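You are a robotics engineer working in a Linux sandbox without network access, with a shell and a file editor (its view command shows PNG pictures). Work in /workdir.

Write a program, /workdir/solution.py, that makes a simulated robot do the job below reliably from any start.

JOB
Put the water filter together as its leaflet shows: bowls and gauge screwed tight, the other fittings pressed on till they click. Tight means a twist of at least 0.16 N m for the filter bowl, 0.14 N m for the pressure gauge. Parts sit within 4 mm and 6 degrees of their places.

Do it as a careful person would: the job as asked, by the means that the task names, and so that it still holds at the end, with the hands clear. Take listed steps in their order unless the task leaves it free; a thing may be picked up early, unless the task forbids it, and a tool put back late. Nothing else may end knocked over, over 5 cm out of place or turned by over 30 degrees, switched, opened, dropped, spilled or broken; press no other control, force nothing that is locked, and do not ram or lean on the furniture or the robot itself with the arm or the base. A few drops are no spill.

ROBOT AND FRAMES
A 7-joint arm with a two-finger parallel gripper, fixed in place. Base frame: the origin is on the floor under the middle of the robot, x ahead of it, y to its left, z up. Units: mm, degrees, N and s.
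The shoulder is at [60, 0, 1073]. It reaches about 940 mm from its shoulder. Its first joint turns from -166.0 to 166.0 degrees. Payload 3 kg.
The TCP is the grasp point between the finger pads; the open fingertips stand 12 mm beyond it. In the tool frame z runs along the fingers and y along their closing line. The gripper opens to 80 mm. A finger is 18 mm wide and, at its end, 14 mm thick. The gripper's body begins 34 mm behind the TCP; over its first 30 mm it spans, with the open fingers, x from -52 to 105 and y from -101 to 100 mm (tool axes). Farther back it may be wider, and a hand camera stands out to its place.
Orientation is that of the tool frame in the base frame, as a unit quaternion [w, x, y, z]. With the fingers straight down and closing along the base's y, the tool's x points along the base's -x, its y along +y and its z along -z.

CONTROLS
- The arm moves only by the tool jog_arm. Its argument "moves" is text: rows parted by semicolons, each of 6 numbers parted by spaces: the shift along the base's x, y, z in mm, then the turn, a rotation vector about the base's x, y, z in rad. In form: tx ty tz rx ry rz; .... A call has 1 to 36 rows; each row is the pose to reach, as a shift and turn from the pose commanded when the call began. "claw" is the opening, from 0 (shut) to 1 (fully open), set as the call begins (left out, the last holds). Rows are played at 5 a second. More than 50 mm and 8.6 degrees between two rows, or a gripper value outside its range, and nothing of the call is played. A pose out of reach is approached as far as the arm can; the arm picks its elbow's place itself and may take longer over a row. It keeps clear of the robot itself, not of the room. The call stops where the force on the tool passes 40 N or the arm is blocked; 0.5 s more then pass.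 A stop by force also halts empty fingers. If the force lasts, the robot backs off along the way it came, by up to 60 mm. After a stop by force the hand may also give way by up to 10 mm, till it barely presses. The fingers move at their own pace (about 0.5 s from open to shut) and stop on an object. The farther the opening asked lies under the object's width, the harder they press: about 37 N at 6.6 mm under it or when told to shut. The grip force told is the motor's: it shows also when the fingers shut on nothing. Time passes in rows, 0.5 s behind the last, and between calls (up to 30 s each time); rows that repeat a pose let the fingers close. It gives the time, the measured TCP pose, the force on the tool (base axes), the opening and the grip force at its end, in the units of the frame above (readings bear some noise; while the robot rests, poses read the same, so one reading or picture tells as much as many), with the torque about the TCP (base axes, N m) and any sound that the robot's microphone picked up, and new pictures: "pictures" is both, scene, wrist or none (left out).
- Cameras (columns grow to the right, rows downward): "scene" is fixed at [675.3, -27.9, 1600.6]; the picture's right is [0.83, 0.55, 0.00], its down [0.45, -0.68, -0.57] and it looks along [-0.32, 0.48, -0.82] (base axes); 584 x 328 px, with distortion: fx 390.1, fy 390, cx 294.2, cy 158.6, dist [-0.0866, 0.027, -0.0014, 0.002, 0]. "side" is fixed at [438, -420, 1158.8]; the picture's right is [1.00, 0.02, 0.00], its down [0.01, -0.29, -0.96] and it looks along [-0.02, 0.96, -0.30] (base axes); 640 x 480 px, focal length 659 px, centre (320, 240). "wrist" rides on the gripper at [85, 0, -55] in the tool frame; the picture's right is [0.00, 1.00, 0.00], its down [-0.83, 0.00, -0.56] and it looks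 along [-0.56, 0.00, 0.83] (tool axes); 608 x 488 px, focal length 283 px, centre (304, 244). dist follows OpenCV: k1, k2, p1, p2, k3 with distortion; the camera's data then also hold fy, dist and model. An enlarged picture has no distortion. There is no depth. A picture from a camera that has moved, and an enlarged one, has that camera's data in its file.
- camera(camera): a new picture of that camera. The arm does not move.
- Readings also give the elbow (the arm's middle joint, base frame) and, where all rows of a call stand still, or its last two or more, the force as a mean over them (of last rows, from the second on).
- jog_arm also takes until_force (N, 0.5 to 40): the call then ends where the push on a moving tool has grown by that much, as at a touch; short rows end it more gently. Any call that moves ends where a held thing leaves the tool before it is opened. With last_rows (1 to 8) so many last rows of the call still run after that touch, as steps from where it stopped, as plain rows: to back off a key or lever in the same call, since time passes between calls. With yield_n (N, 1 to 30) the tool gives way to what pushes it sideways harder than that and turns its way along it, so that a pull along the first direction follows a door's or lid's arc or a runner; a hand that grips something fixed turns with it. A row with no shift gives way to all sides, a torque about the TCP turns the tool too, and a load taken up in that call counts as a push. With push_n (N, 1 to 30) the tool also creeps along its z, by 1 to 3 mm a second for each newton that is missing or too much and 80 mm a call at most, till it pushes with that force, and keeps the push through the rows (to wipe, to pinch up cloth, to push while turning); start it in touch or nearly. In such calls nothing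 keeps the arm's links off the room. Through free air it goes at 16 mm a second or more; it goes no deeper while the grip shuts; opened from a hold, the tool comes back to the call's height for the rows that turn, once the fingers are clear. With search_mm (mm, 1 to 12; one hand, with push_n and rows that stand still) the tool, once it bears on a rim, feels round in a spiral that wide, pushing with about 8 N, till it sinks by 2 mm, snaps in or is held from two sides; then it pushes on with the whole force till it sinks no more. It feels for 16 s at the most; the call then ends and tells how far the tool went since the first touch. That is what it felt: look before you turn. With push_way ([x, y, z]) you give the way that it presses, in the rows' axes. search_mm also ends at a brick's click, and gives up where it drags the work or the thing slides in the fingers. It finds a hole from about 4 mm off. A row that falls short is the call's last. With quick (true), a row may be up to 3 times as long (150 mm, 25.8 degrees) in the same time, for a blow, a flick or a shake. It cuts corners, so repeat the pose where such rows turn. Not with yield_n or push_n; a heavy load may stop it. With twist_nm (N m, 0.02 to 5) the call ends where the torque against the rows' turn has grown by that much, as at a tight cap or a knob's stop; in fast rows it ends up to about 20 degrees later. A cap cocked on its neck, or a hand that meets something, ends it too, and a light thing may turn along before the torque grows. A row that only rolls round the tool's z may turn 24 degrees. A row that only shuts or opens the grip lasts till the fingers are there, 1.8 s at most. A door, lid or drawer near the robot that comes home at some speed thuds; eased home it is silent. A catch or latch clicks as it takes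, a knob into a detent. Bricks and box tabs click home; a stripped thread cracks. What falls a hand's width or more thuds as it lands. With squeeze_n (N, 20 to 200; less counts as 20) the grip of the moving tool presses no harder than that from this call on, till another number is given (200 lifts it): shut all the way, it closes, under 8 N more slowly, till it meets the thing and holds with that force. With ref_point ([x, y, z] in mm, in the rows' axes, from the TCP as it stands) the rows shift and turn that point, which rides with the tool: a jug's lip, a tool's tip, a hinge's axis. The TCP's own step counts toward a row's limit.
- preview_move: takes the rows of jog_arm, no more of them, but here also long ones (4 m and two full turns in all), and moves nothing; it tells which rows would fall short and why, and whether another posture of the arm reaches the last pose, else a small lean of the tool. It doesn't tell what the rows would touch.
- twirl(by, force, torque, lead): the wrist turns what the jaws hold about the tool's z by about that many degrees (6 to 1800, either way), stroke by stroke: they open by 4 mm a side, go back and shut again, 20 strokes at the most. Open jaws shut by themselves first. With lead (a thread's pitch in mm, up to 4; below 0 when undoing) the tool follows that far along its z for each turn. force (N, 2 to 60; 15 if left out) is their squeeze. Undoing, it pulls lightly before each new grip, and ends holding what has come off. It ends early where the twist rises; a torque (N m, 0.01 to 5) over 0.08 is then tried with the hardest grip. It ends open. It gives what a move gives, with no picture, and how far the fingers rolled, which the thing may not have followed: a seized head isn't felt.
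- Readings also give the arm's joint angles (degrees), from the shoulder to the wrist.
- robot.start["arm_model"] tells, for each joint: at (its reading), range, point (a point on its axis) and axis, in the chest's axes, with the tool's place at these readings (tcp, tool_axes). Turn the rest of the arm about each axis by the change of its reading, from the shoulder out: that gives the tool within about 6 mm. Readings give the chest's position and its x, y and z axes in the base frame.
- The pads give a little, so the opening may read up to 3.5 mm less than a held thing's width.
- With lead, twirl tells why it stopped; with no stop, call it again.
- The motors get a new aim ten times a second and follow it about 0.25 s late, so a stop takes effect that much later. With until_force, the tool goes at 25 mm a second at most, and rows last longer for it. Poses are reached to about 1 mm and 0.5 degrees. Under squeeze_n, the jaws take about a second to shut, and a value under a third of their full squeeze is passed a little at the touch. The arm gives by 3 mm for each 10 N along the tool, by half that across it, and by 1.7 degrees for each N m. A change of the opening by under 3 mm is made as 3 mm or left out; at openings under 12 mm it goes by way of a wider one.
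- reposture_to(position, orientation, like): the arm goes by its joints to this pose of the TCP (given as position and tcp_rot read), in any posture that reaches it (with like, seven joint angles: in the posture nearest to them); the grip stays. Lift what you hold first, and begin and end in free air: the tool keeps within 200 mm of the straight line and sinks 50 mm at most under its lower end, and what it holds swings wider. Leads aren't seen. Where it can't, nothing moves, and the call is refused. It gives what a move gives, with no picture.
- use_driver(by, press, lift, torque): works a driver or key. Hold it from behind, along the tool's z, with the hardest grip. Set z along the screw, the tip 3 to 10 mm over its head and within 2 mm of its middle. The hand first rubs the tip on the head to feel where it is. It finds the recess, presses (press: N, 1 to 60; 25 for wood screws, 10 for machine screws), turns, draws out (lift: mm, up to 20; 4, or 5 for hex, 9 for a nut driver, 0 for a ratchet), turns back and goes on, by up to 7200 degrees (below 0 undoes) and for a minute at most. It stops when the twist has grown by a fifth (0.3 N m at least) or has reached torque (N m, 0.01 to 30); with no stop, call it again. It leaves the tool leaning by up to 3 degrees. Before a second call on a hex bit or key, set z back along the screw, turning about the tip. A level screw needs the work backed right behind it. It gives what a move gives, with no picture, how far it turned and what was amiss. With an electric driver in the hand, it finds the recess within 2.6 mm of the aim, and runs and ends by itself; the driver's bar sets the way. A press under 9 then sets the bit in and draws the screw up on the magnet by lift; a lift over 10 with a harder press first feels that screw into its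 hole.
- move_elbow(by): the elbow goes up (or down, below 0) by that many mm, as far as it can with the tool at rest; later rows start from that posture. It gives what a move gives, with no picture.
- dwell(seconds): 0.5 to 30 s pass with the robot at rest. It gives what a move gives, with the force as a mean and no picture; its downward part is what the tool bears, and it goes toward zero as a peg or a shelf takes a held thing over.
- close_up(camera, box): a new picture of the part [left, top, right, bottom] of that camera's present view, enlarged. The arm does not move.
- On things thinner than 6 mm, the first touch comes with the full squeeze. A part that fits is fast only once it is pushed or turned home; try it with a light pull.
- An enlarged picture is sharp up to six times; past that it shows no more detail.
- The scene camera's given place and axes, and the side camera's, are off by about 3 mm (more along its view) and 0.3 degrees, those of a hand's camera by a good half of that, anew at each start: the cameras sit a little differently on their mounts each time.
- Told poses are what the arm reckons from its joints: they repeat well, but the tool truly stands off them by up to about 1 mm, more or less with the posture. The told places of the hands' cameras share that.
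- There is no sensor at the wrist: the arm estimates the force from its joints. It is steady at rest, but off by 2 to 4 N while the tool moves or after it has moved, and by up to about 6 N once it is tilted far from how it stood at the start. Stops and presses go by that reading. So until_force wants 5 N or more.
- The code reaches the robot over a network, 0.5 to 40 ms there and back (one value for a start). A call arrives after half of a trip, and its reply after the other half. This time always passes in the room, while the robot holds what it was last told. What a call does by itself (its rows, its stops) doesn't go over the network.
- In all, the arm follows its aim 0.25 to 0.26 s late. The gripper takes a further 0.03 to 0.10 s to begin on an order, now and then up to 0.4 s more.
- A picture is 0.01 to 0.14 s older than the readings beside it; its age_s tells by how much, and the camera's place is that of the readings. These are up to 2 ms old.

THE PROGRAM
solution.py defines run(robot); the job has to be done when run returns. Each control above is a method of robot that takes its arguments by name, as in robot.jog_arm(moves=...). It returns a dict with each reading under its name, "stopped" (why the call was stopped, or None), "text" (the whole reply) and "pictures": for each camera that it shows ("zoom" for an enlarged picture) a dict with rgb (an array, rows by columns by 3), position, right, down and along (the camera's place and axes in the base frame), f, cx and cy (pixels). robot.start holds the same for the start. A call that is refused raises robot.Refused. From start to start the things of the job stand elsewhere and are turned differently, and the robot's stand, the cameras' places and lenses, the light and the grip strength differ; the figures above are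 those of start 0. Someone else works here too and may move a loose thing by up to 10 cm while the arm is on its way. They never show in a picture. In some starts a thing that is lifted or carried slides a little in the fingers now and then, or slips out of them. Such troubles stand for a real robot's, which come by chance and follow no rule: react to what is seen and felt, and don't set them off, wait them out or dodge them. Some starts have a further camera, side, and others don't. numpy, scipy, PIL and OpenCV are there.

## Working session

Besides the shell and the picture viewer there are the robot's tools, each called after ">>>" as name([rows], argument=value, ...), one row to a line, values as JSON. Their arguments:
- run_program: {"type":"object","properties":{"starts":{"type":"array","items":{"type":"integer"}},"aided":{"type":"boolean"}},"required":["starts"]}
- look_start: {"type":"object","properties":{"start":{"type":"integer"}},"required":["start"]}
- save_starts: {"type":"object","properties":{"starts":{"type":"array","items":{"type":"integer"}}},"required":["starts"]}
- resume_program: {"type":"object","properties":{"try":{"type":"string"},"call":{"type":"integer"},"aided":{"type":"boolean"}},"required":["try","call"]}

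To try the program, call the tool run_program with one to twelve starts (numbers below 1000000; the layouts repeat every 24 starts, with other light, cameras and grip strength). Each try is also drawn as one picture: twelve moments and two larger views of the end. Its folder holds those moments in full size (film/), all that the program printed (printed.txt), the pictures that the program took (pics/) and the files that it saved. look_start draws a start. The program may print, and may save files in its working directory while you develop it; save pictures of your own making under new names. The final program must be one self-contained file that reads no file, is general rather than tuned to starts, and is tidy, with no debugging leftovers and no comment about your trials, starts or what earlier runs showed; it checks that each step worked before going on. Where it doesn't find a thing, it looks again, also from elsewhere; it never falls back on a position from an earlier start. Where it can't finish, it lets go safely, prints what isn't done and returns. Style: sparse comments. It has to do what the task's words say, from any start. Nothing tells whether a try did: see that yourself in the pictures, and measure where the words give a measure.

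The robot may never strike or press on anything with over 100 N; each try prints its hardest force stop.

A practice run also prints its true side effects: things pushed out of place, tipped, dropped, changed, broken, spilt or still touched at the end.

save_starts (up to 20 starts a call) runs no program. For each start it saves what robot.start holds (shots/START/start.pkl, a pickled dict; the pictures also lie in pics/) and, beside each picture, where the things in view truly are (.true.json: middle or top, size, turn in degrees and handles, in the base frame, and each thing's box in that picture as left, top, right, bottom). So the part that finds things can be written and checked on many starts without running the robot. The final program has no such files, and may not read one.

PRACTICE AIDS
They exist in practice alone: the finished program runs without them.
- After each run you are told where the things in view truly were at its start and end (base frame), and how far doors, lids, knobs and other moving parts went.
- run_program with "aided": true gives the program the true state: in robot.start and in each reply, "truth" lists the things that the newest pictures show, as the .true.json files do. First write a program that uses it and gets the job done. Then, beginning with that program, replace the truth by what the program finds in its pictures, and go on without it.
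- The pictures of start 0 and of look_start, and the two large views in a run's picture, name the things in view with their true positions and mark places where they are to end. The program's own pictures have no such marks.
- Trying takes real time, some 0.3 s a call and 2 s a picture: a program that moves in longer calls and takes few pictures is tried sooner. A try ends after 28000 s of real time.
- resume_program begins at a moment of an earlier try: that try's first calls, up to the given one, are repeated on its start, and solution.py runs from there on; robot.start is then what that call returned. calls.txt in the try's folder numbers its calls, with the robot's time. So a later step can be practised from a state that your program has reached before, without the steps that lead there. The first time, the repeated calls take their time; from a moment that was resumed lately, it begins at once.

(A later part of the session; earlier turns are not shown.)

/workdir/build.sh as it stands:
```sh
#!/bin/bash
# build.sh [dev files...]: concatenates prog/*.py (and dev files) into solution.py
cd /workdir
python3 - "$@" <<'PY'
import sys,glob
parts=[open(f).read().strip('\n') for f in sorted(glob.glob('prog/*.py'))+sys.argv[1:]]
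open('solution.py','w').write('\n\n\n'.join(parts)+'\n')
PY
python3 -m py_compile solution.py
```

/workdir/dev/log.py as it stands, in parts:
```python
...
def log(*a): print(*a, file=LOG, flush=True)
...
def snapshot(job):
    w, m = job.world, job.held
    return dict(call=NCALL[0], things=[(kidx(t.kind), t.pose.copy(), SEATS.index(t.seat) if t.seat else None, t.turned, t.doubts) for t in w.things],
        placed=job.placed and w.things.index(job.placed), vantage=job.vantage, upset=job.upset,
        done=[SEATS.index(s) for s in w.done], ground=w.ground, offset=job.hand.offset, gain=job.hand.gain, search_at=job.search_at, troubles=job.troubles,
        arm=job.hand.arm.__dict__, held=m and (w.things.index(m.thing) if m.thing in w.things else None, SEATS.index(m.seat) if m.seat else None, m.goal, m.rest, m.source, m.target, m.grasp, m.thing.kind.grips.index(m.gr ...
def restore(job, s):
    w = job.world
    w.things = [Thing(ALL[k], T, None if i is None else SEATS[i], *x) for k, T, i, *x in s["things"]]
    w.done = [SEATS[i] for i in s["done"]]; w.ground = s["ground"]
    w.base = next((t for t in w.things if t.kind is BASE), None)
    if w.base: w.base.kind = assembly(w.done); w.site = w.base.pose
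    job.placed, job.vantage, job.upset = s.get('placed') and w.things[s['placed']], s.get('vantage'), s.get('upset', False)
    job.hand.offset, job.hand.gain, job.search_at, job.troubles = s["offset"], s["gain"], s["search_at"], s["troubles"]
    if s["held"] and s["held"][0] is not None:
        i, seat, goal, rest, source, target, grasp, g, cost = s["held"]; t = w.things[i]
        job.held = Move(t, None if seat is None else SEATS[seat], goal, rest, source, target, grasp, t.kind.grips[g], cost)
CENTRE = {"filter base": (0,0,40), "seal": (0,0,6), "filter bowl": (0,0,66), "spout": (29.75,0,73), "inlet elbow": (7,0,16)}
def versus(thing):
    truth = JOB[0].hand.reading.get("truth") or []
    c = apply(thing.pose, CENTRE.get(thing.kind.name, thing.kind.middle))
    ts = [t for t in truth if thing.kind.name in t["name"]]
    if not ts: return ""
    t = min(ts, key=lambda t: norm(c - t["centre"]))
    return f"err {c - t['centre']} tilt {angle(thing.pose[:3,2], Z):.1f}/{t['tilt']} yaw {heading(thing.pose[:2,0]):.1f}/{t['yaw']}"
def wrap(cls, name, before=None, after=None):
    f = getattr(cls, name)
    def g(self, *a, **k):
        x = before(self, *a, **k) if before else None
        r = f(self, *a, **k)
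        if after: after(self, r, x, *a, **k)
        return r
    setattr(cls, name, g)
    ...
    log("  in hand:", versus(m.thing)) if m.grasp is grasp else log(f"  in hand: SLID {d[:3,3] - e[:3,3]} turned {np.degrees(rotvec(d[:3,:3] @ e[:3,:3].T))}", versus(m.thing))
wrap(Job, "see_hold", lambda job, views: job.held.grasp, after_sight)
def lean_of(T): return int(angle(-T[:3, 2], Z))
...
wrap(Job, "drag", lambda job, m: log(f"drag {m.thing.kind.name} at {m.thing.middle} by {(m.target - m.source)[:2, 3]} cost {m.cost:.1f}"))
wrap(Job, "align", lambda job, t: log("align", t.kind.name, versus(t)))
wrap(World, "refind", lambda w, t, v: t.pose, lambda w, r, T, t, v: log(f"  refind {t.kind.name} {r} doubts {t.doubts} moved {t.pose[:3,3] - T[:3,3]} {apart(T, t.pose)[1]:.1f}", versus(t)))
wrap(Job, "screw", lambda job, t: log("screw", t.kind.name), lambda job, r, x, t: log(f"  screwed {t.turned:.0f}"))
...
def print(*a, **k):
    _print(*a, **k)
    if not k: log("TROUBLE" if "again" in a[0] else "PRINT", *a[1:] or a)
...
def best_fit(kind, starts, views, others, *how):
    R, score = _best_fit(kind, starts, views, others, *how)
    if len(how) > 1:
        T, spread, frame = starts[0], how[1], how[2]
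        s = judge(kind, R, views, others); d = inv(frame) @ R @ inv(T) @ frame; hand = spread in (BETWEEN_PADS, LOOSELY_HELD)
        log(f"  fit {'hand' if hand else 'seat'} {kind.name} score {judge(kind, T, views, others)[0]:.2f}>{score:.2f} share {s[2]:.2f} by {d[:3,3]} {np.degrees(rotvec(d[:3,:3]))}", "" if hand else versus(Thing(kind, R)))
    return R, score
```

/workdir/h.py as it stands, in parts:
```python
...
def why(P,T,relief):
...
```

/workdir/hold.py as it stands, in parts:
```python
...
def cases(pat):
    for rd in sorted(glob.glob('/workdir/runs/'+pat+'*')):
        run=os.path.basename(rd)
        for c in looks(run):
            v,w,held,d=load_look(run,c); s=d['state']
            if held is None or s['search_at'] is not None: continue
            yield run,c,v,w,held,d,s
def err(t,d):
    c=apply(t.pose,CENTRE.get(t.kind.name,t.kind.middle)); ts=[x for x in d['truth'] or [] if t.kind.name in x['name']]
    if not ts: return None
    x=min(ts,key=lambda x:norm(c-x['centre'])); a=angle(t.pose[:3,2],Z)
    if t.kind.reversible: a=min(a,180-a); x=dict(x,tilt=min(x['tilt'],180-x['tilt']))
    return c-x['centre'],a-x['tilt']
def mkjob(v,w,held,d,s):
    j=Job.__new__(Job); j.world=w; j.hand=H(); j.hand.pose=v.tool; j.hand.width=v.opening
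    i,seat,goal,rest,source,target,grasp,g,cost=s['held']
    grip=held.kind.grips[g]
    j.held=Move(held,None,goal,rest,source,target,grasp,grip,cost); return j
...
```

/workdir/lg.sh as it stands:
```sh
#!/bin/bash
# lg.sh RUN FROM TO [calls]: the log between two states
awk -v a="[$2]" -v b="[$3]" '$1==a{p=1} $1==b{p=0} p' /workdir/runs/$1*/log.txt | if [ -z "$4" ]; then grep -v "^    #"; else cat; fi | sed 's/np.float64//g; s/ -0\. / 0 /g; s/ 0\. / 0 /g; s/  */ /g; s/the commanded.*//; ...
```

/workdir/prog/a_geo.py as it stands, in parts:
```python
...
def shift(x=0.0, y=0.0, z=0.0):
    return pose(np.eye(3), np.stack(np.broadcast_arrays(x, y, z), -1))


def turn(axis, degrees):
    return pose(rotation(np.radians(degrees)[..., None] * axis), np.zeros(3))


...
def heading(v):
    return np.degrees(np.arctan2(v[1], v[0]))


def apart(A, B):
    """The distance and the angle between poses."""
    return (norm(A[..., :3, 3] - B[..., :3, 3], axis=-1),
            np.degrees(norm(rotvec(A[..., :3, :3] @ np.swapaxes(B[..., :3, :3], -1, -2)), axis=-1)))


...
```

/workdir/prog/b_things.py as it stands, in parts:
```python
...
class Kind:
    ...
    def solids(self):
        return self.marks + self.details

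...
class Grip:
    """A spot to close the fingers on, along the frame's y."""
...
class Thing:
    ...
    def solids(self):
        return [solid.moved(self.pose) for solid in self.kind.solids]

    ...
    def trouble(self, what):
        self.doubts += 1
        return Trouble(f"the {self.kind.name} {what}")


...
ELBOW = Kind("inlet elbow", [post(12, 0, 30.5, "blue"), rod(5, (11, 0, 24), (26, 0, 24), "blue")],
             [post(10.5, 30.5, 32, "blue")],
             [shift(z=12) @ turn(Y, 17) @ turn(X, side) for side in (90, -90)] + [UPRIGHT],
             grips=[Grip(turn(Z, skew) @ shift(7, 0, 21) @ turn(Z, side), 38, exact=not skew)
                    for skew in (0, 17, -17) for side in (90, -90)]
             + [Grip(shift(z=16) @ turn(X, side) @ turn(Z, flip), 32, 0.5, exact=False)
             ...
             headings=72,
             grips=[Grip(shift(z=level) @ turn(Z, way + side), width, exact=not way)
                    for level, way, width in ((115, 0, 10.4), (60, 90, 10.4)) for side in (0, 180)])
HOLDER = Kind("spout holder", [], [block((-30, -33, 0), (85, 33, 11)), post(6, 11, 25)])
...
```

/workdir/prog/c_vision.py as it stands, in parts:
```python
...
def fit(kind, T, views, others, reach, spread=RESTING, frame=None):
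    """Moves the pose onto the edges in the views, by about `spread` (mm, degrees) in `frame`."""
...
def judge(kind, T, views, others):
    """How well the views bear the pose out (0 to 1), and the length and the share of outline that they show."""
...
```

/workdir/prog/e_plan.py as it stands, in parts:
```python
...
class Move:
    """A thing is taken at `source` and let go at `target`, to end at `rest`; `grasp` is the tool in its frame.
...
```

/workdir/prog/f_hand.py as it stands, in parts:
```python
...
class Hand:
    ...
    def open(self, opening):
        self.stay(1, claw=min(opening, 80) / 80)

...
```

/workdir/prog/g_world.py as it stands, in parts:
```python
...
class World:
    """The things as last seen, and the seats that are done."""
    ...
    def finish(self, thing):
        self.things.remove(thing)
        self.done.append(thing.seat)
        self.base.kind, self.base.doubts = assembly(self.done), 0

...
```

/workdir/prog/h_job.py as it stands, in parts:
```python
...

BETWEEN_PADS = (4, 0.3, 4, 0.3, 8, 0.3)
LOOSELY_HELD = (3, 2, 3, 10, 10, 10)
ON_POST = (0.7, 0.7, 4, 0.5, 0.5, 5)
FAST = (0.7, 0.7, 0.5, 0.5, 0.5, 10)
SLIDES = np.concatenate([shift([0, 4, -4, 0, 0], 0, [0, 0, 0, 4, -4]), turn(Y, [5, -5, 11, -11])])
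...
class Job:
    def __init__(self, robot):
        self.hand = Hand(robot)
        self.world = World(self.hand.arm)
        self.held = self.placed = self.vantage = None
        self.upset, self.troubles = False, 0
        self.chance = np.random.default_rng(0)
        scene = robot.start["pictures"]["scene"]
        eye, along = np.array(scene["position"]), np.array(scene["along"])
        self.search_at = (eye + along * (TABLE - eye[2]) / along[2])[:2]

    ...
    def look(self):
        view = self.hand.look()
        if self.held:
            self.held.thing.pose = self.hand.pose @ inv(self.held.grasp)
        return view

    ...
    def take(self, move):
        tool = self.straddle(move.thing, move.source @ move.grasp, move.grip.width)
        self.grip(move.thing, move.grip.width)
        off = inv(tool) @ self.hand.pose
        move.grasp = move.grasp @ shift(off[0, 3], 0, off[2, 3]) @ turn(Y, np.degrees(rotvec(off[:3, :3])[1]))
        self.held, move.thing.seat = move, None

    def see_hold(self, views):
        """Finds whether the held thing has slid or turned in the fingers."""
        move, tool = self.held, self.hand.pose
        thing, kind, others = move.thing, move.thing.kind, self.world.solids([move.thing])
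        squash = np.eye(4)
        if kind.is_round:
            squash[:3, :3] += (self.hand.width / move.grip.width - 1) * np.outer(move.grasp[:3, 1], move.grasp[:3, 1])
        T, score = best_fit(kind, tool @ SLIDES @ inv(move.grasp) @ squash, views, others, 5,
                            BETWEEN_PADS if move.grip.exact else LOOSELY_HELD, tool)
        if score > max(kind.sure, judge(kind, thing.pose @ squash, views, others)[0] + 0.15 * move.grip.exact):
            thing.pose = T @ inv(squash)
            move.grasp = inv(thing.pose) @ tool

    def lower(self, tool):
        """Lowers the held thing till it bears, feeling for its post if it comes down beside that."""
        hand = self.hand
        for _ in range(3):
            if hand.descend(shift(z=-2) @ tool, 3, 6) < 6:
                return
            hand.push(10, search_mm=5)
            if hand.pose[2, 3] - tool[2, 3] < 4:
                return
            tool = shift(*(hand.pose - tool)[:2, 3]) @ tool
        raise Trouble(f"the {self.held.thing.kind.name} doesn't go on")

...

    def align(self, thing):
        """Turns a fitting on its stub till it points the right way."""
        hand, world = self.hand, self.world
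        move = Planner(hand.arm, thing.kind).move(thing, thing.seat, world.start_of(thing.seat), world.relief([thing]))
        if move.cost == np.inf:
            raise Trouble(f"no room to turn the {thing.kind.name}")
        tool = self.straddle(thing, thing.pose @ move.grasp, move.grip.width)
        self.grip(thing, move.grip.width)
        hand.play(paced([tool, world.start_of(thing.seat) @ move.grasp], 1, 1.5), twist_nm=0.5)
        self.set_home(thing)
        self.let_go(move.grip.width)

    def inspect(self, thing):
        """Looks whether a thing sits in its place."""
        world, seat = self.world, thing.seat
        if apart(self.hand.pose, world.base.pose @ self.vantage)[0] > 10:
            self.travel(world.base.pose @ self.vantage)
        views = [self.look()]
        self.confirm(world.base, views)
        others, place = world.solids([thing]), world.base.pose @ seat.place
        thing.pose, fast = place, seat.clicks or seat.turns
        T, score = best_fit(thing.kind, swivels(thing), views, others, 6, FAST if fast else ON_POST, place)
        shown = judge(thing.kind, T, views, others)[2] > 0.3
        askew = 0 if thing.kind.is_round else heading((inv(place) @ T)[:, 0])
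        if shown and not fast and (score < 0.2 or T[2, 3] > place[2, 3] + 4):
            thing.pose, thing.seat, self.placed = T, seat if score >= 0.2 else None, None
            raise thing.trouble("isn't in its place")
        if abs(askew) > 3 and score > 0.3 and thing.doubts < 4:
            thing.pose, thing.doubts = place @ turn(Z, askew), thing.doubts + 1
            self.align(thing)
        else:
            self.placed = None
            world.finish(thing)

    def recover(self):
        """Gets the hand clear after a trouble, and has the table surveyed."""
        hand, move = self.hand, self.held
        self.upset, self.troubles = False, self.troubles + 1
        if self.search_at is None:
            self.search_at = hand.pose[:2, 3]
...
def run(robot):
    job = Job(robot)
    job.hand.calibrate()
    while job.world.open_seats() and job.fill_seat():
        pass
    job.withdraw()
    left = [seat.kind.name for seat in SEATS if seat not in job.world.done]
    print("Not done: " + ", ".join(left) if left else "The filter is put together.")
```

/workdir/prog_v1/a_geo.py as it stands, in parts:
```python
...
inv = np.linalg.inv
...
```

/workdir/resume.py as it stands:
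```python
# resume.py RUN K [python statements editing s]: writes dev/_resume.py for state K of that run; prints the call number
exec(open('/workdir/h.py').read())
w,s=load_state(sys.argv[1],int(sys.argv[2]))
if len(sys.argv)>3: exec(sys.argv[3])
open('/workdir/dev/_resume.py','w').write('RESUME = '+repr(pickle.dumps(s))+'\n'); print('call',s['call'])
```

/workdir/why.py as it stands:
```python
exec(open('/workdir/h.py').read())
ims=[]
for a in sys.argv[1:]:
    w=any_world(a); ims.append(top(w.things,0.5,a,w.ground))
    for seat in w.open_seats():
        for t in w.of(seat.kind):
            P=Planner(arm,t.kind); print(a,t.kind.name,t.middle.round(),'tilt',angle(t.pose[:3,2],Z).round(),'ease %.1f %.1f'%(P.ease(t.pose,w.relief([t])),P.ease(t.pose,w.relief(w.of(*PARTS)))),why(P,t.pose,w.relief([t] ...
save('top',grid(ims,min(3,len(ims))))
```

```bash
cd /workdir && cat > tmp/x.py <<'EOF'
exec(open('/workdir/hold.py').read().split("if __name__")[0])
for run,c,v,w,held,d,s in cases('022'):
    if held.kind is not ELBOW: continue
    j=mkjob(v,w,held,d,s); e0=err(held,d); T0=held.pose
    if not e0: continue
    x=[t for t in d['truth'] if 'elbow' in t['name']][0]
    T=fit(ELBOW,T0,[v],w.solids([held]),6,LOOSELY_HELD,v.tool); e1=err(Thing(ELBOW,T),d)
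    yw=lambda T:(heading(T[:2,0])-x['yaw']+180)%360-180
    print(run,c,s['held'][2],'g',s['held'][7],'w%.1f'%v.opening,'tilt',x['tilt'],f'{e0[0]} {e0[1]:.1f} y{yw(T0):.0f} -> {e1[0]} {e1[1]:.1f} y{yw(T):.0f}','%.2f>%.2f'%tuple(judge(ELBOW,t,[v],w.solids([held]))[0] for t in (T0,T)))
EOF
OMP_NUM_THREADS=1 python3 tmp/x.py
```

```text
022_start49 424 table g 6 w32.3 tilt 92 [ 0.3  0.  -0.4] -1.8 y-180 -> [-1.6  1.4  0.4] 0.0 y180 0.81>0.90
022_start49 452 table g 2 w36.5 tilt 16 [-1.1  1.2 -0.6] -1.2 y178 -> [-1.1  1.  -0.1] -0.8 y180 0.89>0.90
022_start49 462 seat g 1 w36.1 tilt 0 [3.4 0.7 0.5] 0.1 y153 -> [ 0.1  0.9 -0.1] 0.7 y174 0.45>0.66
022_start49 464 seat g 1 w36.1 tilt 1 [ 3.3  0.8 -2.3] -0.6 y153 -> [0.6 1.  0.1] -0.1 y176 0.67>0.65
022_start51 401 table g 5 w36.5 tilt 16 [-0.4 -0.  -0.4] -1.2 y-180 -> [-0.1  0.6 -0.8] 1.2 y180 0.61>0.62
022_start51 411 seat g 1 w36.5 tilt 1 [-3.4 -2.  -0.7] -0.7 y-155 -> [ 2.5  1.3 -1.4] 0.9 y170 0.61>0.89
022_start51 413 seat g 1 w36.5 tilt 1 [-2.7 -1.8 -0.1] -0.7 y-155 -> [ 3.3  2.4 -1.3] 1.4 y175 0.53>0.89
022_start52 446 table g 6 w32.0 tilt 91 [ 0.8 -2.  -0.7] -0.8 y-180 -> [ 0.2 -0.4  0.9] -1.6 y-179 0.66>0.70
022_start52 456 table g 5 w37.0 tilt 16 [ 0.2  0.6 -0.8] -0.9 y-180 -> [ 0.6  1.8 -0.1] -4.2 y179 0.75>0.90
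022_start52 482 seat g 1 w37.2 tilt 0 [0.5 0.7 0.2] 0.3 y179 -> [0.9 1.  0.9] 1.5 y175 0.59>0.67
022_start52 484 seat g 1 w37.2 tilt 0 [1.2 0.7 0.2] 0.3 y179 -> [ 0.7 -1.1  0.9] 13.1 y170 0.59>0.71
022_start55 474 table g 7 w32.4 tilt 93 [ 0.5  0.3 -0.5] -2.8 y-179 -> [0.  0.4 0.2] 1.3 y-180 0.75>0.90
022_start55 484 table g 5 w36.9 tilt 17 [-0.1 -0.4 -1.9] -1.5 y-179 -> [ 0.   0.4 -0.9] -3.0 y179 0.74>0.89
022_start55 510 seat g 1 w38.1 tilt 6 [ 0.3 -1.  -2.1] -5.7 y177 -> [ 2.1  1.8 -0.3] -1.4 y173 0.43>0.60
022_start55 512 seat g 1 w38.1 tilt 6 [-0.6 -0.4  0.1] -5.7 y177 -> [ 1.3  1.5 -0.9] 0.5 y175 0.59>0.65
022_start56 481 table g 4 w37.0 tilt 91 [ 0.3  0.5 -0.7] -1.0 y180 -> [-0.4  0.2  0.1] 0.1 y180 0.68>0.70
022_start58 411 table g 5 w36.6 tilt 16 [ 0.7 -0.3 -1.5] -0.6 y-178 -> [ 0.3 -1.6 -0.4] -1.4 y179 0.71>0.90
022_start58 421 seat g 1 w35.9 tilt 0 [ 1.7 -1.2 -0.1] 0.1 y-150 -> [-0.4 -2.5 -1.2] 6.1 y-152 0.27>0.81
022_start58 423 seat g 1 w35.9 tilt 2 [-0.6 -1.9 -1.5] -1.7 y-150 -> [ 1.4 -4.7 -0.3] -1.5 y-142 0.77>0.54
022_start59 112 table g 7 w32.0 tilt 90 [-0.3 -0.6 -0.3] -0.3 y-180 -> [-3.8 -4.9 -3.2] -0.1 y179 0.65>0.88
022_start59 125 table g 7 w32.0 tilt 90 [ 3.7  4.6 -2.7] 0.0 y179 -> [ 0.5 -0.9  0.5] 1.0 y-179 0.83>0.91
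022_start60 484 table g 5 w36.5 tilt 16 [ 0.4 -0.2 -0.4] -1.0 y-179 -> [ 0.3  0.2 -0.2] 1.6 y179 0.64>0.65
022_start60 494 seat g 1 w37.7 tilt 0 [1.1 0.4 0.4] 0.4 y179 -> [ 4.8  2.5 -0.8] 4.4 y155 0.53>0.72
022_start60 496 seat g 1 w37.7 tilt 0 [ 0.6 -0.2 -0.4] 0.4 y179 -> [ 1.3 -0.2 -0.6] 1.5 y174 0.56>0.67
```

```bash
cd /workdir && python3 - <<'PY'
def sub(path, old, new, count=1):
    s=open(path).read(); assert s.count(old)>=1, (path, old); open(path,'w').write(s.replace(old,new,count))
p='prog/h_job.py'
s=open(p).read()
a=s.index('    def see_hold'); b=s.index('    def lower')
s=s[:a]+'''    def see_hold(self, views):
        """Finds whether the held thing has slid in the fingers since it was first seen there."""
        move, tool = self.held, self.hand.pose
        thing, others = move.thing, self.world.solids([move.thing])
        T, score = best_fit(thing.kind, tool @ SLIDES @ self.sight, views, others, 4, BETWEEN_PADS, tool)
        if score > max(0.5, judge(thing.kind, tool @ self.sight, views, others)[0] + 0.2):
            thing.pose = T @ inv(self.sight) @ inv(move.grasp)
            move.grasp, self.sight = inv(thing.pose) @ tool, inv(tool) @ T

'''+s[b:]
open(p,'w').write(s)
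sub(p,'''        self.held, move.thing.seat = move, None
''','''        self.held, move.thing.seat, self.sight = move, None, inv(move.grasp)
        views, tool, thing = [self.look()], self.hand.pose, move.thing
        self.sight = inv(tool) @ fit(thing.kind, thing.pose, views, self.world.solids([thing]), 4, BETWEEN_PADS, tool)
''')
sub(p,"self.held = self.placed = self.vantage = None","self.held = self.sight = self.placed = self.vantage = None")
sub(p,"LOOSELY_HELD = (3, 2, 3, 10, 10, 10)\n","")
sub(p,"BETWEEN_PADS = (4, 0.3, 4, 0.3, 8, 0.3)","BETWEEN_PADS = (2, 0.7, 2, 0.7, 4, 0.7)")
d='dev/log.py'
sub(d,"hand = spread in (BETWEEN_PADS, LOOSELY_HELD)","hand = spread is BETWEEN_PADS")
sub(d,"vantage=job.vantage,","vantage=job.vantage, sight=job.sight,")
sub(d,"job.held = Move(","job.sight = s.get('sight', inv(grasp)); job.held = Move(")
sub(d,'''wrap(Job, "see_hold",''','''wrap(Job, "see_hold",''')
open('dev/noslide.py','w').write('''_see_hold = Job.see_hold
def see_hold(job, views):
    m = job.held; keep = m.grasp, m.thing.pose, job.sight
    _see_hold(job, views); m.grasp, m.thing.pose, job.sight = keep
Job.see_hold = see_hold
''')
PY
grep -n "^\[" runs/022_start51/log.txt | tail -8; ./lg.sh 022_start51 44 60 | tail -30
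```

```text
534:[31] call 375 cpu 89
543:[32] call 381 cpu 91
566:[33] call 394 cpu 92
574:[34] call 399 cpu 94
583:[35] call 404 cpu 94
591:[36] call 409 cpu 94
614:[37] call 422 cpu 96
622:[38] call 427 cpu 96
```

```bash
cd /workdir && ./lg.sh 022_start51 36 60 calls | tail -42; python3 resume.py 022_start51 37 "
s['things'].append((ALL.index(ELBOW), w.base.pose@SEATS[12].place, 12, 0)); s['done'].remove(12); s['placed']=len(s['things'])-1
v=load_look('022_start51',422)[0]; s['vantage']=inv(w.base.pose)@v.tool
" && ./build.sh dev/log.py dev/noslide.py dev/_resume.py
```

```text
 in hand: err [-3.4 -2. -0.7] tilt 0.3/1 yaw 130.2/-75.0
 follow filter base True score 0.77 share 0.30 moved [ 0 -0.5 0 ] 0.0 err [-0.1 -0.6 0 ] tilt 0.0/0 yaw -49.7/-50.0
 #412 t937.3 n11 {'until_force': 8} p[364.8, 652.6, 809.1] F[-0.3, 0.6, -0.4] Tz-0.03 w36.5 q3 -19.9 
 #413 t938.2 n2 {'pictures': 'wrist'} p[364.7, 652.6, 809.4] F[-0.3, 0.5, -0.4] Tz-0.03 w36.5 q3 -19.9 
 fit hand inlet elbow score 0.49 share 0.40 by [-0.6 0.3 0.7] [ 0.2 0.3 -0.1] 
 in hand: err [-2.7 -1.8 -0.1] tilt 0.3/1 yaw 130.2/-75.0
 follow filter base True score 0.58 share 0.17 moved [-0.2 0.2 0 ] 0.1 err [-0.3 -0.5 0 ] tilt 0.0/0 yaw -49.9/-50.0
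 #414 t940.6 n10 {'until_force': 6} p[365.0, 654.4, 796.2] F[0.1, -1.5, 0.5] Tz0.15 w36.5 q3 -19.6 stopped in row 7: TOUCH; 
 #415 t943.7 n8 {'push_n': 10, 'search_mm': 5} p[364.4, 653.0, 786.2] F[0.9, -1.2, 0.1] Tz0.2 w36.5 q3 -19.3 stopped in row 8: it sank and bears again, or is he
 #416 t945.8 n8 {'push_n': 10} p[364.3, 653.4, 785.9] F[-0.9, -4.0, 9.8] Tz0.17 w36.5 q3 -19.3 
 #417 t947.9 n8 {'push_n': 17} p[364.4, 653.5, 785.8] F[-2.0, -7.6, 17.2] Tz0.17 w36.5 q3 -19.4 
 #418 t950.0 n8 {'push_n': 24} p[364.3, 653.3, 784.4] F[-3.9, -11.5, 24.7] Tz0.3 w36.5 q3 -19.5 heard: snap
 #419 t951.5 n5 {'push_n': 2} p[364.3, 653.3, 784.5] F[-0.3, -2.2, 1.7] Tz0.42 w36.1 q3 -19.0 
 #420 t952.4 n1 {'claw': 0.6} p[364.2, 653.5, 783.4] F[0.9, -1.8, -0.8] Tz0.31 w48.3 q3 -19.5 
 #421 t953.5 n3 {} p[364.3, 653.8, 843.4] F[0.7, -1.5, -0.7] Tz-0.11 w48.3 q3 -21.6 
 #422 t954.4 n2 {'pictures': 'wrist'} p[364.8, 653.6, 843.0] F[0.8, -1.7, -1.4] Tz-0.08 w48.3 q3 -21.6 
 follow filter base True score 0.74 share 0.25 moved [ 0.2 -0.1 0 ] 0.1 err [-0.1 -0.6 0 ] tilt 0.0/0 yaw -49.8/-50.0
 fit seat inlet elbow score 0.87 share 0.33 by [ 0.1 -0.2 0.6] [ 0 -0.1 -24. ] err [-0.1 -0.4 0.6] tilt 0.1/0 yaw 106.2/-76.0
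[37] call 422 cpu 96
take spout at [473.7 311. 814.4] -> seat cost 0.2 lean 0,0 grip 1
 #423 t956.0 n1 {'claw': 0.26} p[364.9, 653.5, 843.3] F[1.0, -0.7, 0.2] Tz-0.02 w20.1 q3 -21.0 
 #424 t959.4 n14 {} p[458.2, 335.9, 919.5] F[0.6, 0.6, -0.7] Tz-0.07 w20.1 q3 -5.4 
 #425 t960.3 n2 {'pictures': 'wrist'} p[458.5, 336.2, 919.4] F[1.0, 0.3, -0.5] Tz-0.05 w20.1 q3 -5.5 
 follow spout True score 0.80 share 0.39 moved [ 1.7 -1.2 0 ] 0.6 err [ 1. -0.6 -0.5] tilt 0.0/1 yaw -58.9/-59.0
 #426 t963.7 n14 {'until_force': 8} p[460.5, 334.7, 859.5] F[-0.8, 0.6, -0.2] Tz-0.01 w20.1 q3 -4.4 
 #427 t965.2 n4 {'claw': 0, 'squeeze_n': 200} p[460.5, 334.7, 859.6] F[-0.9, 0.6, -0.1] Tz-0.01 w9.9 q3 -4.4 
[38] call 427 cpu 96
deliver spout seat
 #428 t967.5 n8 {} p[503.4, 490.2, 915.0] F[-0.1, -1.2, -1.3] Tz0.05 w9.9 q3 -1.7 
 #429 t968.4 n2 {'pictures': 'wrist'} p[503.6, 489.9, 915.1] F[0.5, -1.0, -0.4] Tz0.04 w9.9 q3 -1.6 
 fit hand spout score 0.64 share 0.23 by [-0.9 -0.5 -1.5] [0.8 1.5 0 ] 
 in hand: SLID [2.1 0.1 0.7] turned [-0.8 1.5 0 ] err [ 1.8 -2.7 -0.7] tilt 1.8/1 yaw -50.0/-50.0
 follow filter base None score 0.47 share 0.13 moved [0. 0 0.] 0.0 err [-0.1 -0.6 0 ] tilt 0.0/0 yaw -49.8/-50.0
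 #430 t971.5 n13 {'until_force': 6} p[502.6, 489.9, 892.5] F[0.6, -1.8, 0.4] Tz0.05 w9.9 q3 -0.7 stopped in row 11: TOUCH; 
 #431 t986.1 n8 {'push_n': 10, 'search_mm': 5} p[505.7, 489.8, 878.7] F[-2.8, -0.8, 0.7] Tz0.05 w9.9 q3 0.1 stopped in row 8: it sank and bears again, or is hel
 #432 t987.6 n5 {'push_n': 2} p[505.7, 489.8, 878.7] F[-2.7, -1.0, 0.8] Tz0.06 w9.9 q3 0.1 
 #433 t988.5 n1 {'claw': 0.26} p[506.5, 489.7, 877.7] F[-0.2, -0.7, -0.3] Tz0.04 w20.1 q3 0.1 
 #434 t989.6 n3 {} p[506.4, 489.4, 938.1] F[-0.5, -1.5, -1.8] Tz-0.06 w20.1 q3 0.7 
 #435 t990.5 n2 {'pictures': 'wrist'} p[506.5, 489.5, 937.9] F[-0.5, -1.5, -1.8] Tz-0.06 w20.1 q3 0.7 
 follow filter base True score 0.58 share 0.28 moved [ 0.2 1. 0 ] 0.2 err [0.1 0.4 0 ] tilt 0.0/0 yaw -49.6/-50.0
 fit seat spout score 0.56 share 0.43 by [ 0.1 -1.2 13.4] [ 0 0 -2.] err [ 0.1 -0.2 12.4] tilt 0.0/0 yaw -51.6/-53.0
 #436 t992.5 n4 {} p[506.6, 489.6, 1017.8] F[0.4, 0.1, -0.8] Tz-0.07 w20.1 q3 1.5 
call 422
```

>>> resume_program(try="022_start51", call=422, aided=true)

```text
start 51: the program ran to its end; ended at 1036 s after 53 calls; force stops 0; side effects: none; picture: runs/027_start51/film.png
truly, at the start (base frame, mm): filter base middle [467.0, 596.0, 770.0], turned -48.0 degrees; cartridge seal middle [353.0, 790.0, 736.0], turned 53.0 degrees; sediment cartridge middle [328.0, 544.0, 777.0], turned -52.0 degrees; cartridge seal middle [298.0, 668.0, 736.0], turned -164.0 degrees; carbon cartridge middle [511.0, 766.0, 777.0], turned -124.0 degrees; cartridge seal middle [292.0, 484.0, 736.0], turned 152.0 degrees; ceramic cartridge middle [239.0, 706.0, 777.0], turned -136.0 degrees; filter bowl middle [699.0, 540.0, 758.0], turned 121.0 degrees; filter bowl middle [666.0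, 398.0, 758.0], turned -64.0 degrees; filter bowl middle [604.0, 323.0, 796.0], turned 38.0 degrees; inlet elbow middle [251.0, 598.0, 740.0], turned -63.0 degrees; pressure gauge middle [165.0, 592.0, 744.0], turned 99.0 degrees; drain cap middle [538.0, 418.0, 740.0], turned 50.0 degrees; tap knob middle [354.0, 443.0, 742.0], turned -99.0 degrees; filter spout middle [475.0, 310.0, 815.0], turned -59.0 degrees; spout holder middle [473.0, 313.0, 743.0], turned -59.0 degrees
truly, at the end (base frame, mm): filter base middle [469.0, 596.0, 770.0], turned -49.0 degrees; cartridge seal middle [543.0, 549.0, 784.0], turned 49.0 degrees; sediment cartridge middle [434.0, 677.0, 837.0], turned 35.0 degrees; cartridge seal middle [488.0, 613.0, 784.0], turned 26.0 degrees; carbon cartridge middle [488.0, 613.0, 837.0], turned 143.0 degrees; cartridge seal middle [433.0, 677.0, 784.0], turned -117.0 degrees; ceramic cartridge middle [543.0, 549.0, 837.0], turned -94.0 degrees; filter bowl middle [544.0, 549.0, 828.0], turned -23.0 degrees; filter bowl middle [433.0, 678.0, 828.0], turned -170.0 degrees; filter bowl middle [488.0, 613.0, 828.0], turned 78.0 degrees; inlet elbow middle [367.0, 655.0, 778.0], turned -76.0 degrees; pressure gauge middle [403.0, 609.0, 776.0], turned 124.0 degrees; drain cap middle [437.0, 569.0, 772.0], turned -61.0 degrees; tap knob middle [470.0, 530.0, 774.0], turned 138.0 degrees; filter spout middle [523.0, 467.0, 836.0], turned -51.0 degrees; spout holder middle [474.0, 313.0, 743.0], turned -60.0 degrees
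The filter is put together.
```

```bash
cd /workdir && ./lg.sh 027_start51 0 60 calls | head -60
```

```text
[0] call 422 cpu 1
 #423 t955.3 n2 {'pictures': 'wrist'} p[364.8, 653.6, 843.1] F[0.9, -1.7, -1.4] Tz-0.07 w48.3 q3 -21.6 
 follow filter base True score 0.75 share 0.25 moved [-0.1 0.2 0 ] 0.0 err [-0.2 -0.4 0 ] tilt 0.0/0 yaw -49.8/-50.0
 fit seat inlet elbow score 0.47>0.87 share 0.33 by [ 0.1 -0.2 0.3] [ 0 -0.1 -25.3] err [-0.1 -0.2 0.3] tilt 0.1/0 yaw 105.0/-76.0
align inlet elbow err [-0.2 -0.4 0 ] tilt 0.0/0 yaw 105.0/-76.0
 #424 t956.7 n1 {'claw': 0.6} p[364.7, 653.6, 843.1] F[0.9, -1.7, -1.4] Tz-0.08 w48.3 q3 -21.6 
 #425 t958.6 n7 {} p[363.6, 655.6, 849.7] F[-1.8, -0.7, -0.3] Tz0.16 w48.3 q3 -39.3 
 #426 t959.5 n2 {'pictures': 'wrist'} p[364.0, 655.1, 849.3] F[-1.4, -0.9, -0.2] Tz0.19 w48.3 q3 -39.2 
 follow filter base True score 0.67 share 0.31 moved [ 0 -0.1 0 ] 0.0 err [-0.1 -0.5 0 ] tilt 0.0/0 yaw -49.8/-50.0
 #427 t963.3 n14 {'until_force': 8} p[364.5, 653.8, 788.4] F[-1.0, -0.7, 1.1] Tz0.0 w48.3 q3 -36.4 
 #428 t964.8 n4 {'claw': 0, 'squeeze_n': 200} p[364.3, 654.1, 789.0] F[-0.8, 1.8, -0.1] Tz0.0 w37.2 q3 -36.6 
 #429 t965.9 n17 {'twist_nm': 0.5} p[363.8, 653.8, 788.9] F[-0.9, -0.8, -0.6] Tz0.15 w37.2 q3 -36.1 stopped in row 3: the torque grew by the amount asked; 
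 #430 t966.8 n1 {'claw': 0.6} p[363.8, 653.9, 788.9] F[-0.9, -0.1, -1.0] Tz-0.02 w48.3 q3 -36.3 
 #431 t967.9 n3 {} p[363.8, 653.8, 849.1] F[-0.5, -1.6, -0.2] Tz0.03 w48.3 q3 -39.0 
[1] call 431 cpu 2
 #432 t968.8 n2 {'pictures': 'wrist'} p[363.9, 654.0, 848.9] F[-0.5, -1.7, 0.0] Tz0.03 w48.3 q3 -39.0 
 follow filter base True score 0.67 share 0.31 moved [-0.1 -0.3 0 ] 0.2 err [-0.2 0.2 0 ] tilt 0.0/0 yaw -49.6/-49.0
 fit seat inlet elbow score 0.53>0.85 share 0.28 by [0.1 0.3 0.4] [ 0 0.3 -27.8] err [ 0.5 -0.1 0.3] tilt 0.3/0 yaw 102.6/-76.0
align inlet elbow err [ 0.9 0 0 ] tilt 0.0/0 yaw 102.6/-76.0
 #433 t970.0 n1 {'claw': 0.6} p[363.9, 654.0, 848.9] F[-0.5, -1.7, 0.0] Tz0.03 w48.3 q3 -39.0 
 #434 t971.2 n3 {} p[364.5, 654.5, 849.5] F[-0.3, -2.3, -0.5] Tz0.23 w48.3 q3 -39.9 
 #435 t972.1 n2 {'pictures': 'wrist'} p[364.2, 654.4, 849.4] F[-0.2, -1.2, 0.2] Tz0.16 w48.3 q3 -40.0 
 follow filter base True score 0.66 share 0.31 moved [-0. -0.2 0 ] 0.0 err [-0.2 0.1 0 ] tilt 0.0/0 yaw -49.6/-49.0
 #436 t975.7 n13 {'until_force': 8} p[364.6, 654.2, 789.3] F[-0.4, -2.0, -0.1] Tz0.0 w48.3 q3 -37.0 
 #437 t977.2 n4 {'claw': 0, 'squeeze_n': 200} p[364.4, 654.4, 789.2] F[-0.5, -1.5, 0.2] Tz0.0 w37.2 q3 -37.0 
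 #438 t978.2 n19 {'twist_nm': 0.5} p[364.1, 654.3, 789.2] F[-0.7, -1.2, 0.3] Tz0.12 w37.2 q3 -36.4 stopped in row 3: the torque grew by the amount asked; 
 #439 t979.2 n1 {'claw': 0.6} p[364.2, 654.2, 789.2] F[-0.4, -1.4, -0.7] Tz0.06 w48.3 q3 -36.4 
 #440 t980.3 n3 {} p[363.8, 654.0, 849.3] F[-1.0, -1.3, -0.7] Tz0.1 w48.3 q3 -39.0 
[2] call 440 cpu 3
 #441 t981.2 n2 {'pictures': 'wrist'} p[363.9, 654.0, 849.0] F[-1.1, -1.3, -0.7] Tz0.11 w48.3 q3 -39.1 
 follow filter base True score 0.68 share 0.31 moved [-0.1 -0.1 0 ] 0.0 err [-0.3 -0.1 0 ] tilt 0.0/0 yaw -49.6/-49.0
 fit seat inlet elbow score 0.53>0.85 share 0.28 by [0.1 0.3 0.2] [ 0 0.3 -28.5] err [ 0.6 -0.3 0.1] tilt 0.3/0 yaw 101.9/-76.0
align inlet elbow err [ 0.9 -0.3 0 ] tilt 0.0/0 yaw 101.9/-76.0
 #442 t982.4 n1 {'claw': 0.6} p[363.9, 654.0, 849.0] F[-1.0, -1.3, -0.6] Tz0.09 w48.3 q3 -39.1 
 #443 t983.6 n3 {} p[364.0, 653.6, 849.2] F[0.3, -1.4, 0.4] Tz0.04 w48.3 q3 -39.8 
 #444 t984.5 n2 {'pictures': 'wrist'} p[363.9, 653.6, 849.4] F[-0.1, -1.3, 0.1] Tz0.04 w48.3 q3 -39.8 
 follow filter base True score 0.66 share 0.30 moved [0.1 0.3 0 ] 0.0 err [-0.2 0.2 0 ] tilt 0.0/0 yaw -49.6/-49.0
 #445 t988.0 n13 {'until_force': 8} p[364.6, 654.6, 788.9] F[0.3, -0.4, 1.1] Tz0.03 w48.3 q3 -36.8 
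 #446 t989.5 n4 {'claw': 0, 'squeeze_n': 200} p[364.6, 654.5, 788.9] F[0.2, -0.5, 1.4] Tz-0.01 w37.2 q3 -36.9 
 #447 t990.9 n19 {'twist_nm': 0.5} p[363.8, 654.1, 788.8] F[0.0, 0.4, 0.7] Tz0.03 w37.2 q3 -35.9 stopped in row 3: the torque grew by the amount asked; 
 #448 t991.8 n1 {'claw': 0.6} p[363.8, 654.0, 788.8] F[0.2, -1.1, 0.5] Tz0.13 w48.3 q3 -35.9 
 #449 t992.9 n3 {} p[363.8, 653.8, 849.1] F[0.0, -1.2, -1.1] Tz0.2 w48.3 q3 -38.5 
[3] call 449 cpu 4
 #450 t993.8 n2 {'pictures': 'wrist'} p[363.9, 653.9, 848.9] F[0.0, -1.1, -1.0] Tz0.18 w48.3 q3 -38.5 
 follow filter base True score 0.68 share 0.31 moved [-0. 0 0.] 0.0 err [-0.2 0.2 0 ] tilt 0.0/0 yaw -49.6/-49.0
 fit seat inlet elbow score 0.54>0.85 share 0.27 by [0.1 0.3 0.3] [ 0.1 0.2 -27.9] err [ 0.5 0 0.3] tilt 0.2/0 yaw 102.5/-76.0
align inlet elbow err [ 0.8 0 0 ] tilt 0.0/0 yaw 102.5/-76.0
 #451 t995.1 n1 {'claw': 0.6} p[363.9, 653.9, 848.9] F[0.0, -1.1, -1.1] Tz0.19 w48.3 q3 -38.5 
 #452 t996.2 n3 {} p[365.8, 654.4, 854.6] F[-0.8, -2.6, 0.4] Tz0.21 w48.3 q3 -39.3 
 #453 t997.1 n2 {'pictures': 'wrist'} p[365.9, 654.1, 854.2] F[-0.8, -2.5, 0.7] Tz0.21 w48.3 q3 -39.3 
 follow filter base True score 0.66 share 0.32 moved [-0.1 0.1 0 ] 0.0 err [-0.3 0.3 0 ] tilt 0.0/0 yaw -49.5/-49.0
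 #454 t1001.1 n15 {'until_force': 8} p[366.5, 654.6, 785.5] F[-1.3, -1.4, 0.5] Tz0.11 w48.3 q3 -36.1 
 #455 t1002.6 n4 {'claw': 0, 'squeeze_n': 200} p[366.5, 654.8, 785.5] F[-0.8, -1.5, 0.5] Tz0.14 w38.0 q3 -36.1 
 #456 t1003.6 n19 {'twist_nm': 0.5} p[366.3, 654.6, 785.5] F[-2.0, -1.7, 0.7] Tz0.21 w37.6 q3 -35.9 stopped in row 3: the torque grew by the amount asked; 
 #457 t1004.3 n1 {'claw': 0.6} p[366.4, 654.5, 785.5] F[-0.3, -1.6, 0.2] Tz0.07 w47.5 q3 -36.0 
 #458 t1005.4 n3 {} p[365.9, 654.0, 845.9] F[-1.4, -1.6, 0.1] Tz-0.11 w47.5 q3 -38.5 
[4] call 458 cpu 5
 #459 t1006.3 n2 {'pictures': 'wrist'} p[365.9, 654.3, 845.8] F[-1.0, -1.6, -0.2] Tz-0.1 w47.5 q3 -38.5 
 follow filter base True score 0.67 share 0.30 moved [ 0.2 -0.1 0 ] 0.0 err [-0.1 0.2 0 ] tilt 0.0/0 yaw -49.5/-49.0
 fit seat inlet elbow score 0.54>0.86 share 0.29 by [0.2 0.3 0.3] [ 0.1 0.2 -27.6] err [ 0.5 -0.1 0.3] tilt 0.2/0 yaw 102.9/-76.0
```

```bash
cd /workdir && python3 - <<'PY'
def sub(path, old, new, count=1):
    s=open(path).read(); assert s.count(old)>=1, (path, old); open(path,'w').write(s.replace(old,new,count))
p='prog/h_job.py'
s=open(p).read()
a=s.index('    def align'); b=s.index('    def inspect')
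s=s[:a]+s[b:]
open(p,'w').write(s)
sub(p,'''        askew = 0 if thing.kind.is_round else heading((inv(place) @ T)[:, 0])
        if shown and not fast and (score < 0.2 or T[2, 3] > place[2, 3] + 4):
            thing.pose, thing.seat, self.placed = T, seat if score >= 0.2 else None, None
            raise thing.trouble("isn't in its place")
        if abs(askew) > 3 and score > 0.3 and thing.doubts < 4:
            thing.pose, thing.doubts = place @ turn(Z, askew), thing.doubts + 1
            self.align(thing)
        else:
            self.placed = None
            world.finish(thing)
''','''        self.placed = None
        if shown and not fast and (score < 0.2 or T[2, 3] > place[2, 3] + 4):
            thing.pose, thing.seat = T, seat if score >= 0.2 else None
            raise thing.trouble("isn't in its place")
        if score > 0.5 and not thing.kind.is_round and apart(T, place)[1] > 6:
            self.flaws.append(f"{thing.kind.name} (clicked on askew)")
        world.finish(thing)
''')
sub(p,"self.upset, self.troubles = False, 0","self.upset, self.troubles, self.flaws = False, 0, []")
sub(p,"left = [seat.kind.name","left = job.flaws + [seat.kind.name")
sub('prog/b_things.py','''             grips=[Grip(shift(z=level) @ turn(Z, way + side), width, exact=not way)
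                    for level, way, width in ((115, 0, 10.4), (60, 90, 10.4)) for side in (0, 180)])''','''             grips=[Grip(shift(x, 0, level) @ turn(Z, way + side), 10.4, exact=not way)
                    for x, level, way in ((4, 125, 0), (0, 60, 90)) for side in (0, 180)])''')
sub('dev/log.py','wrap(Job, "align", lambda job, t: log("align", t.kind.name, versus(t)))\n','')
PY
./build.sh dev/log.py dev/noslide.py
```

```text
(no output)
```

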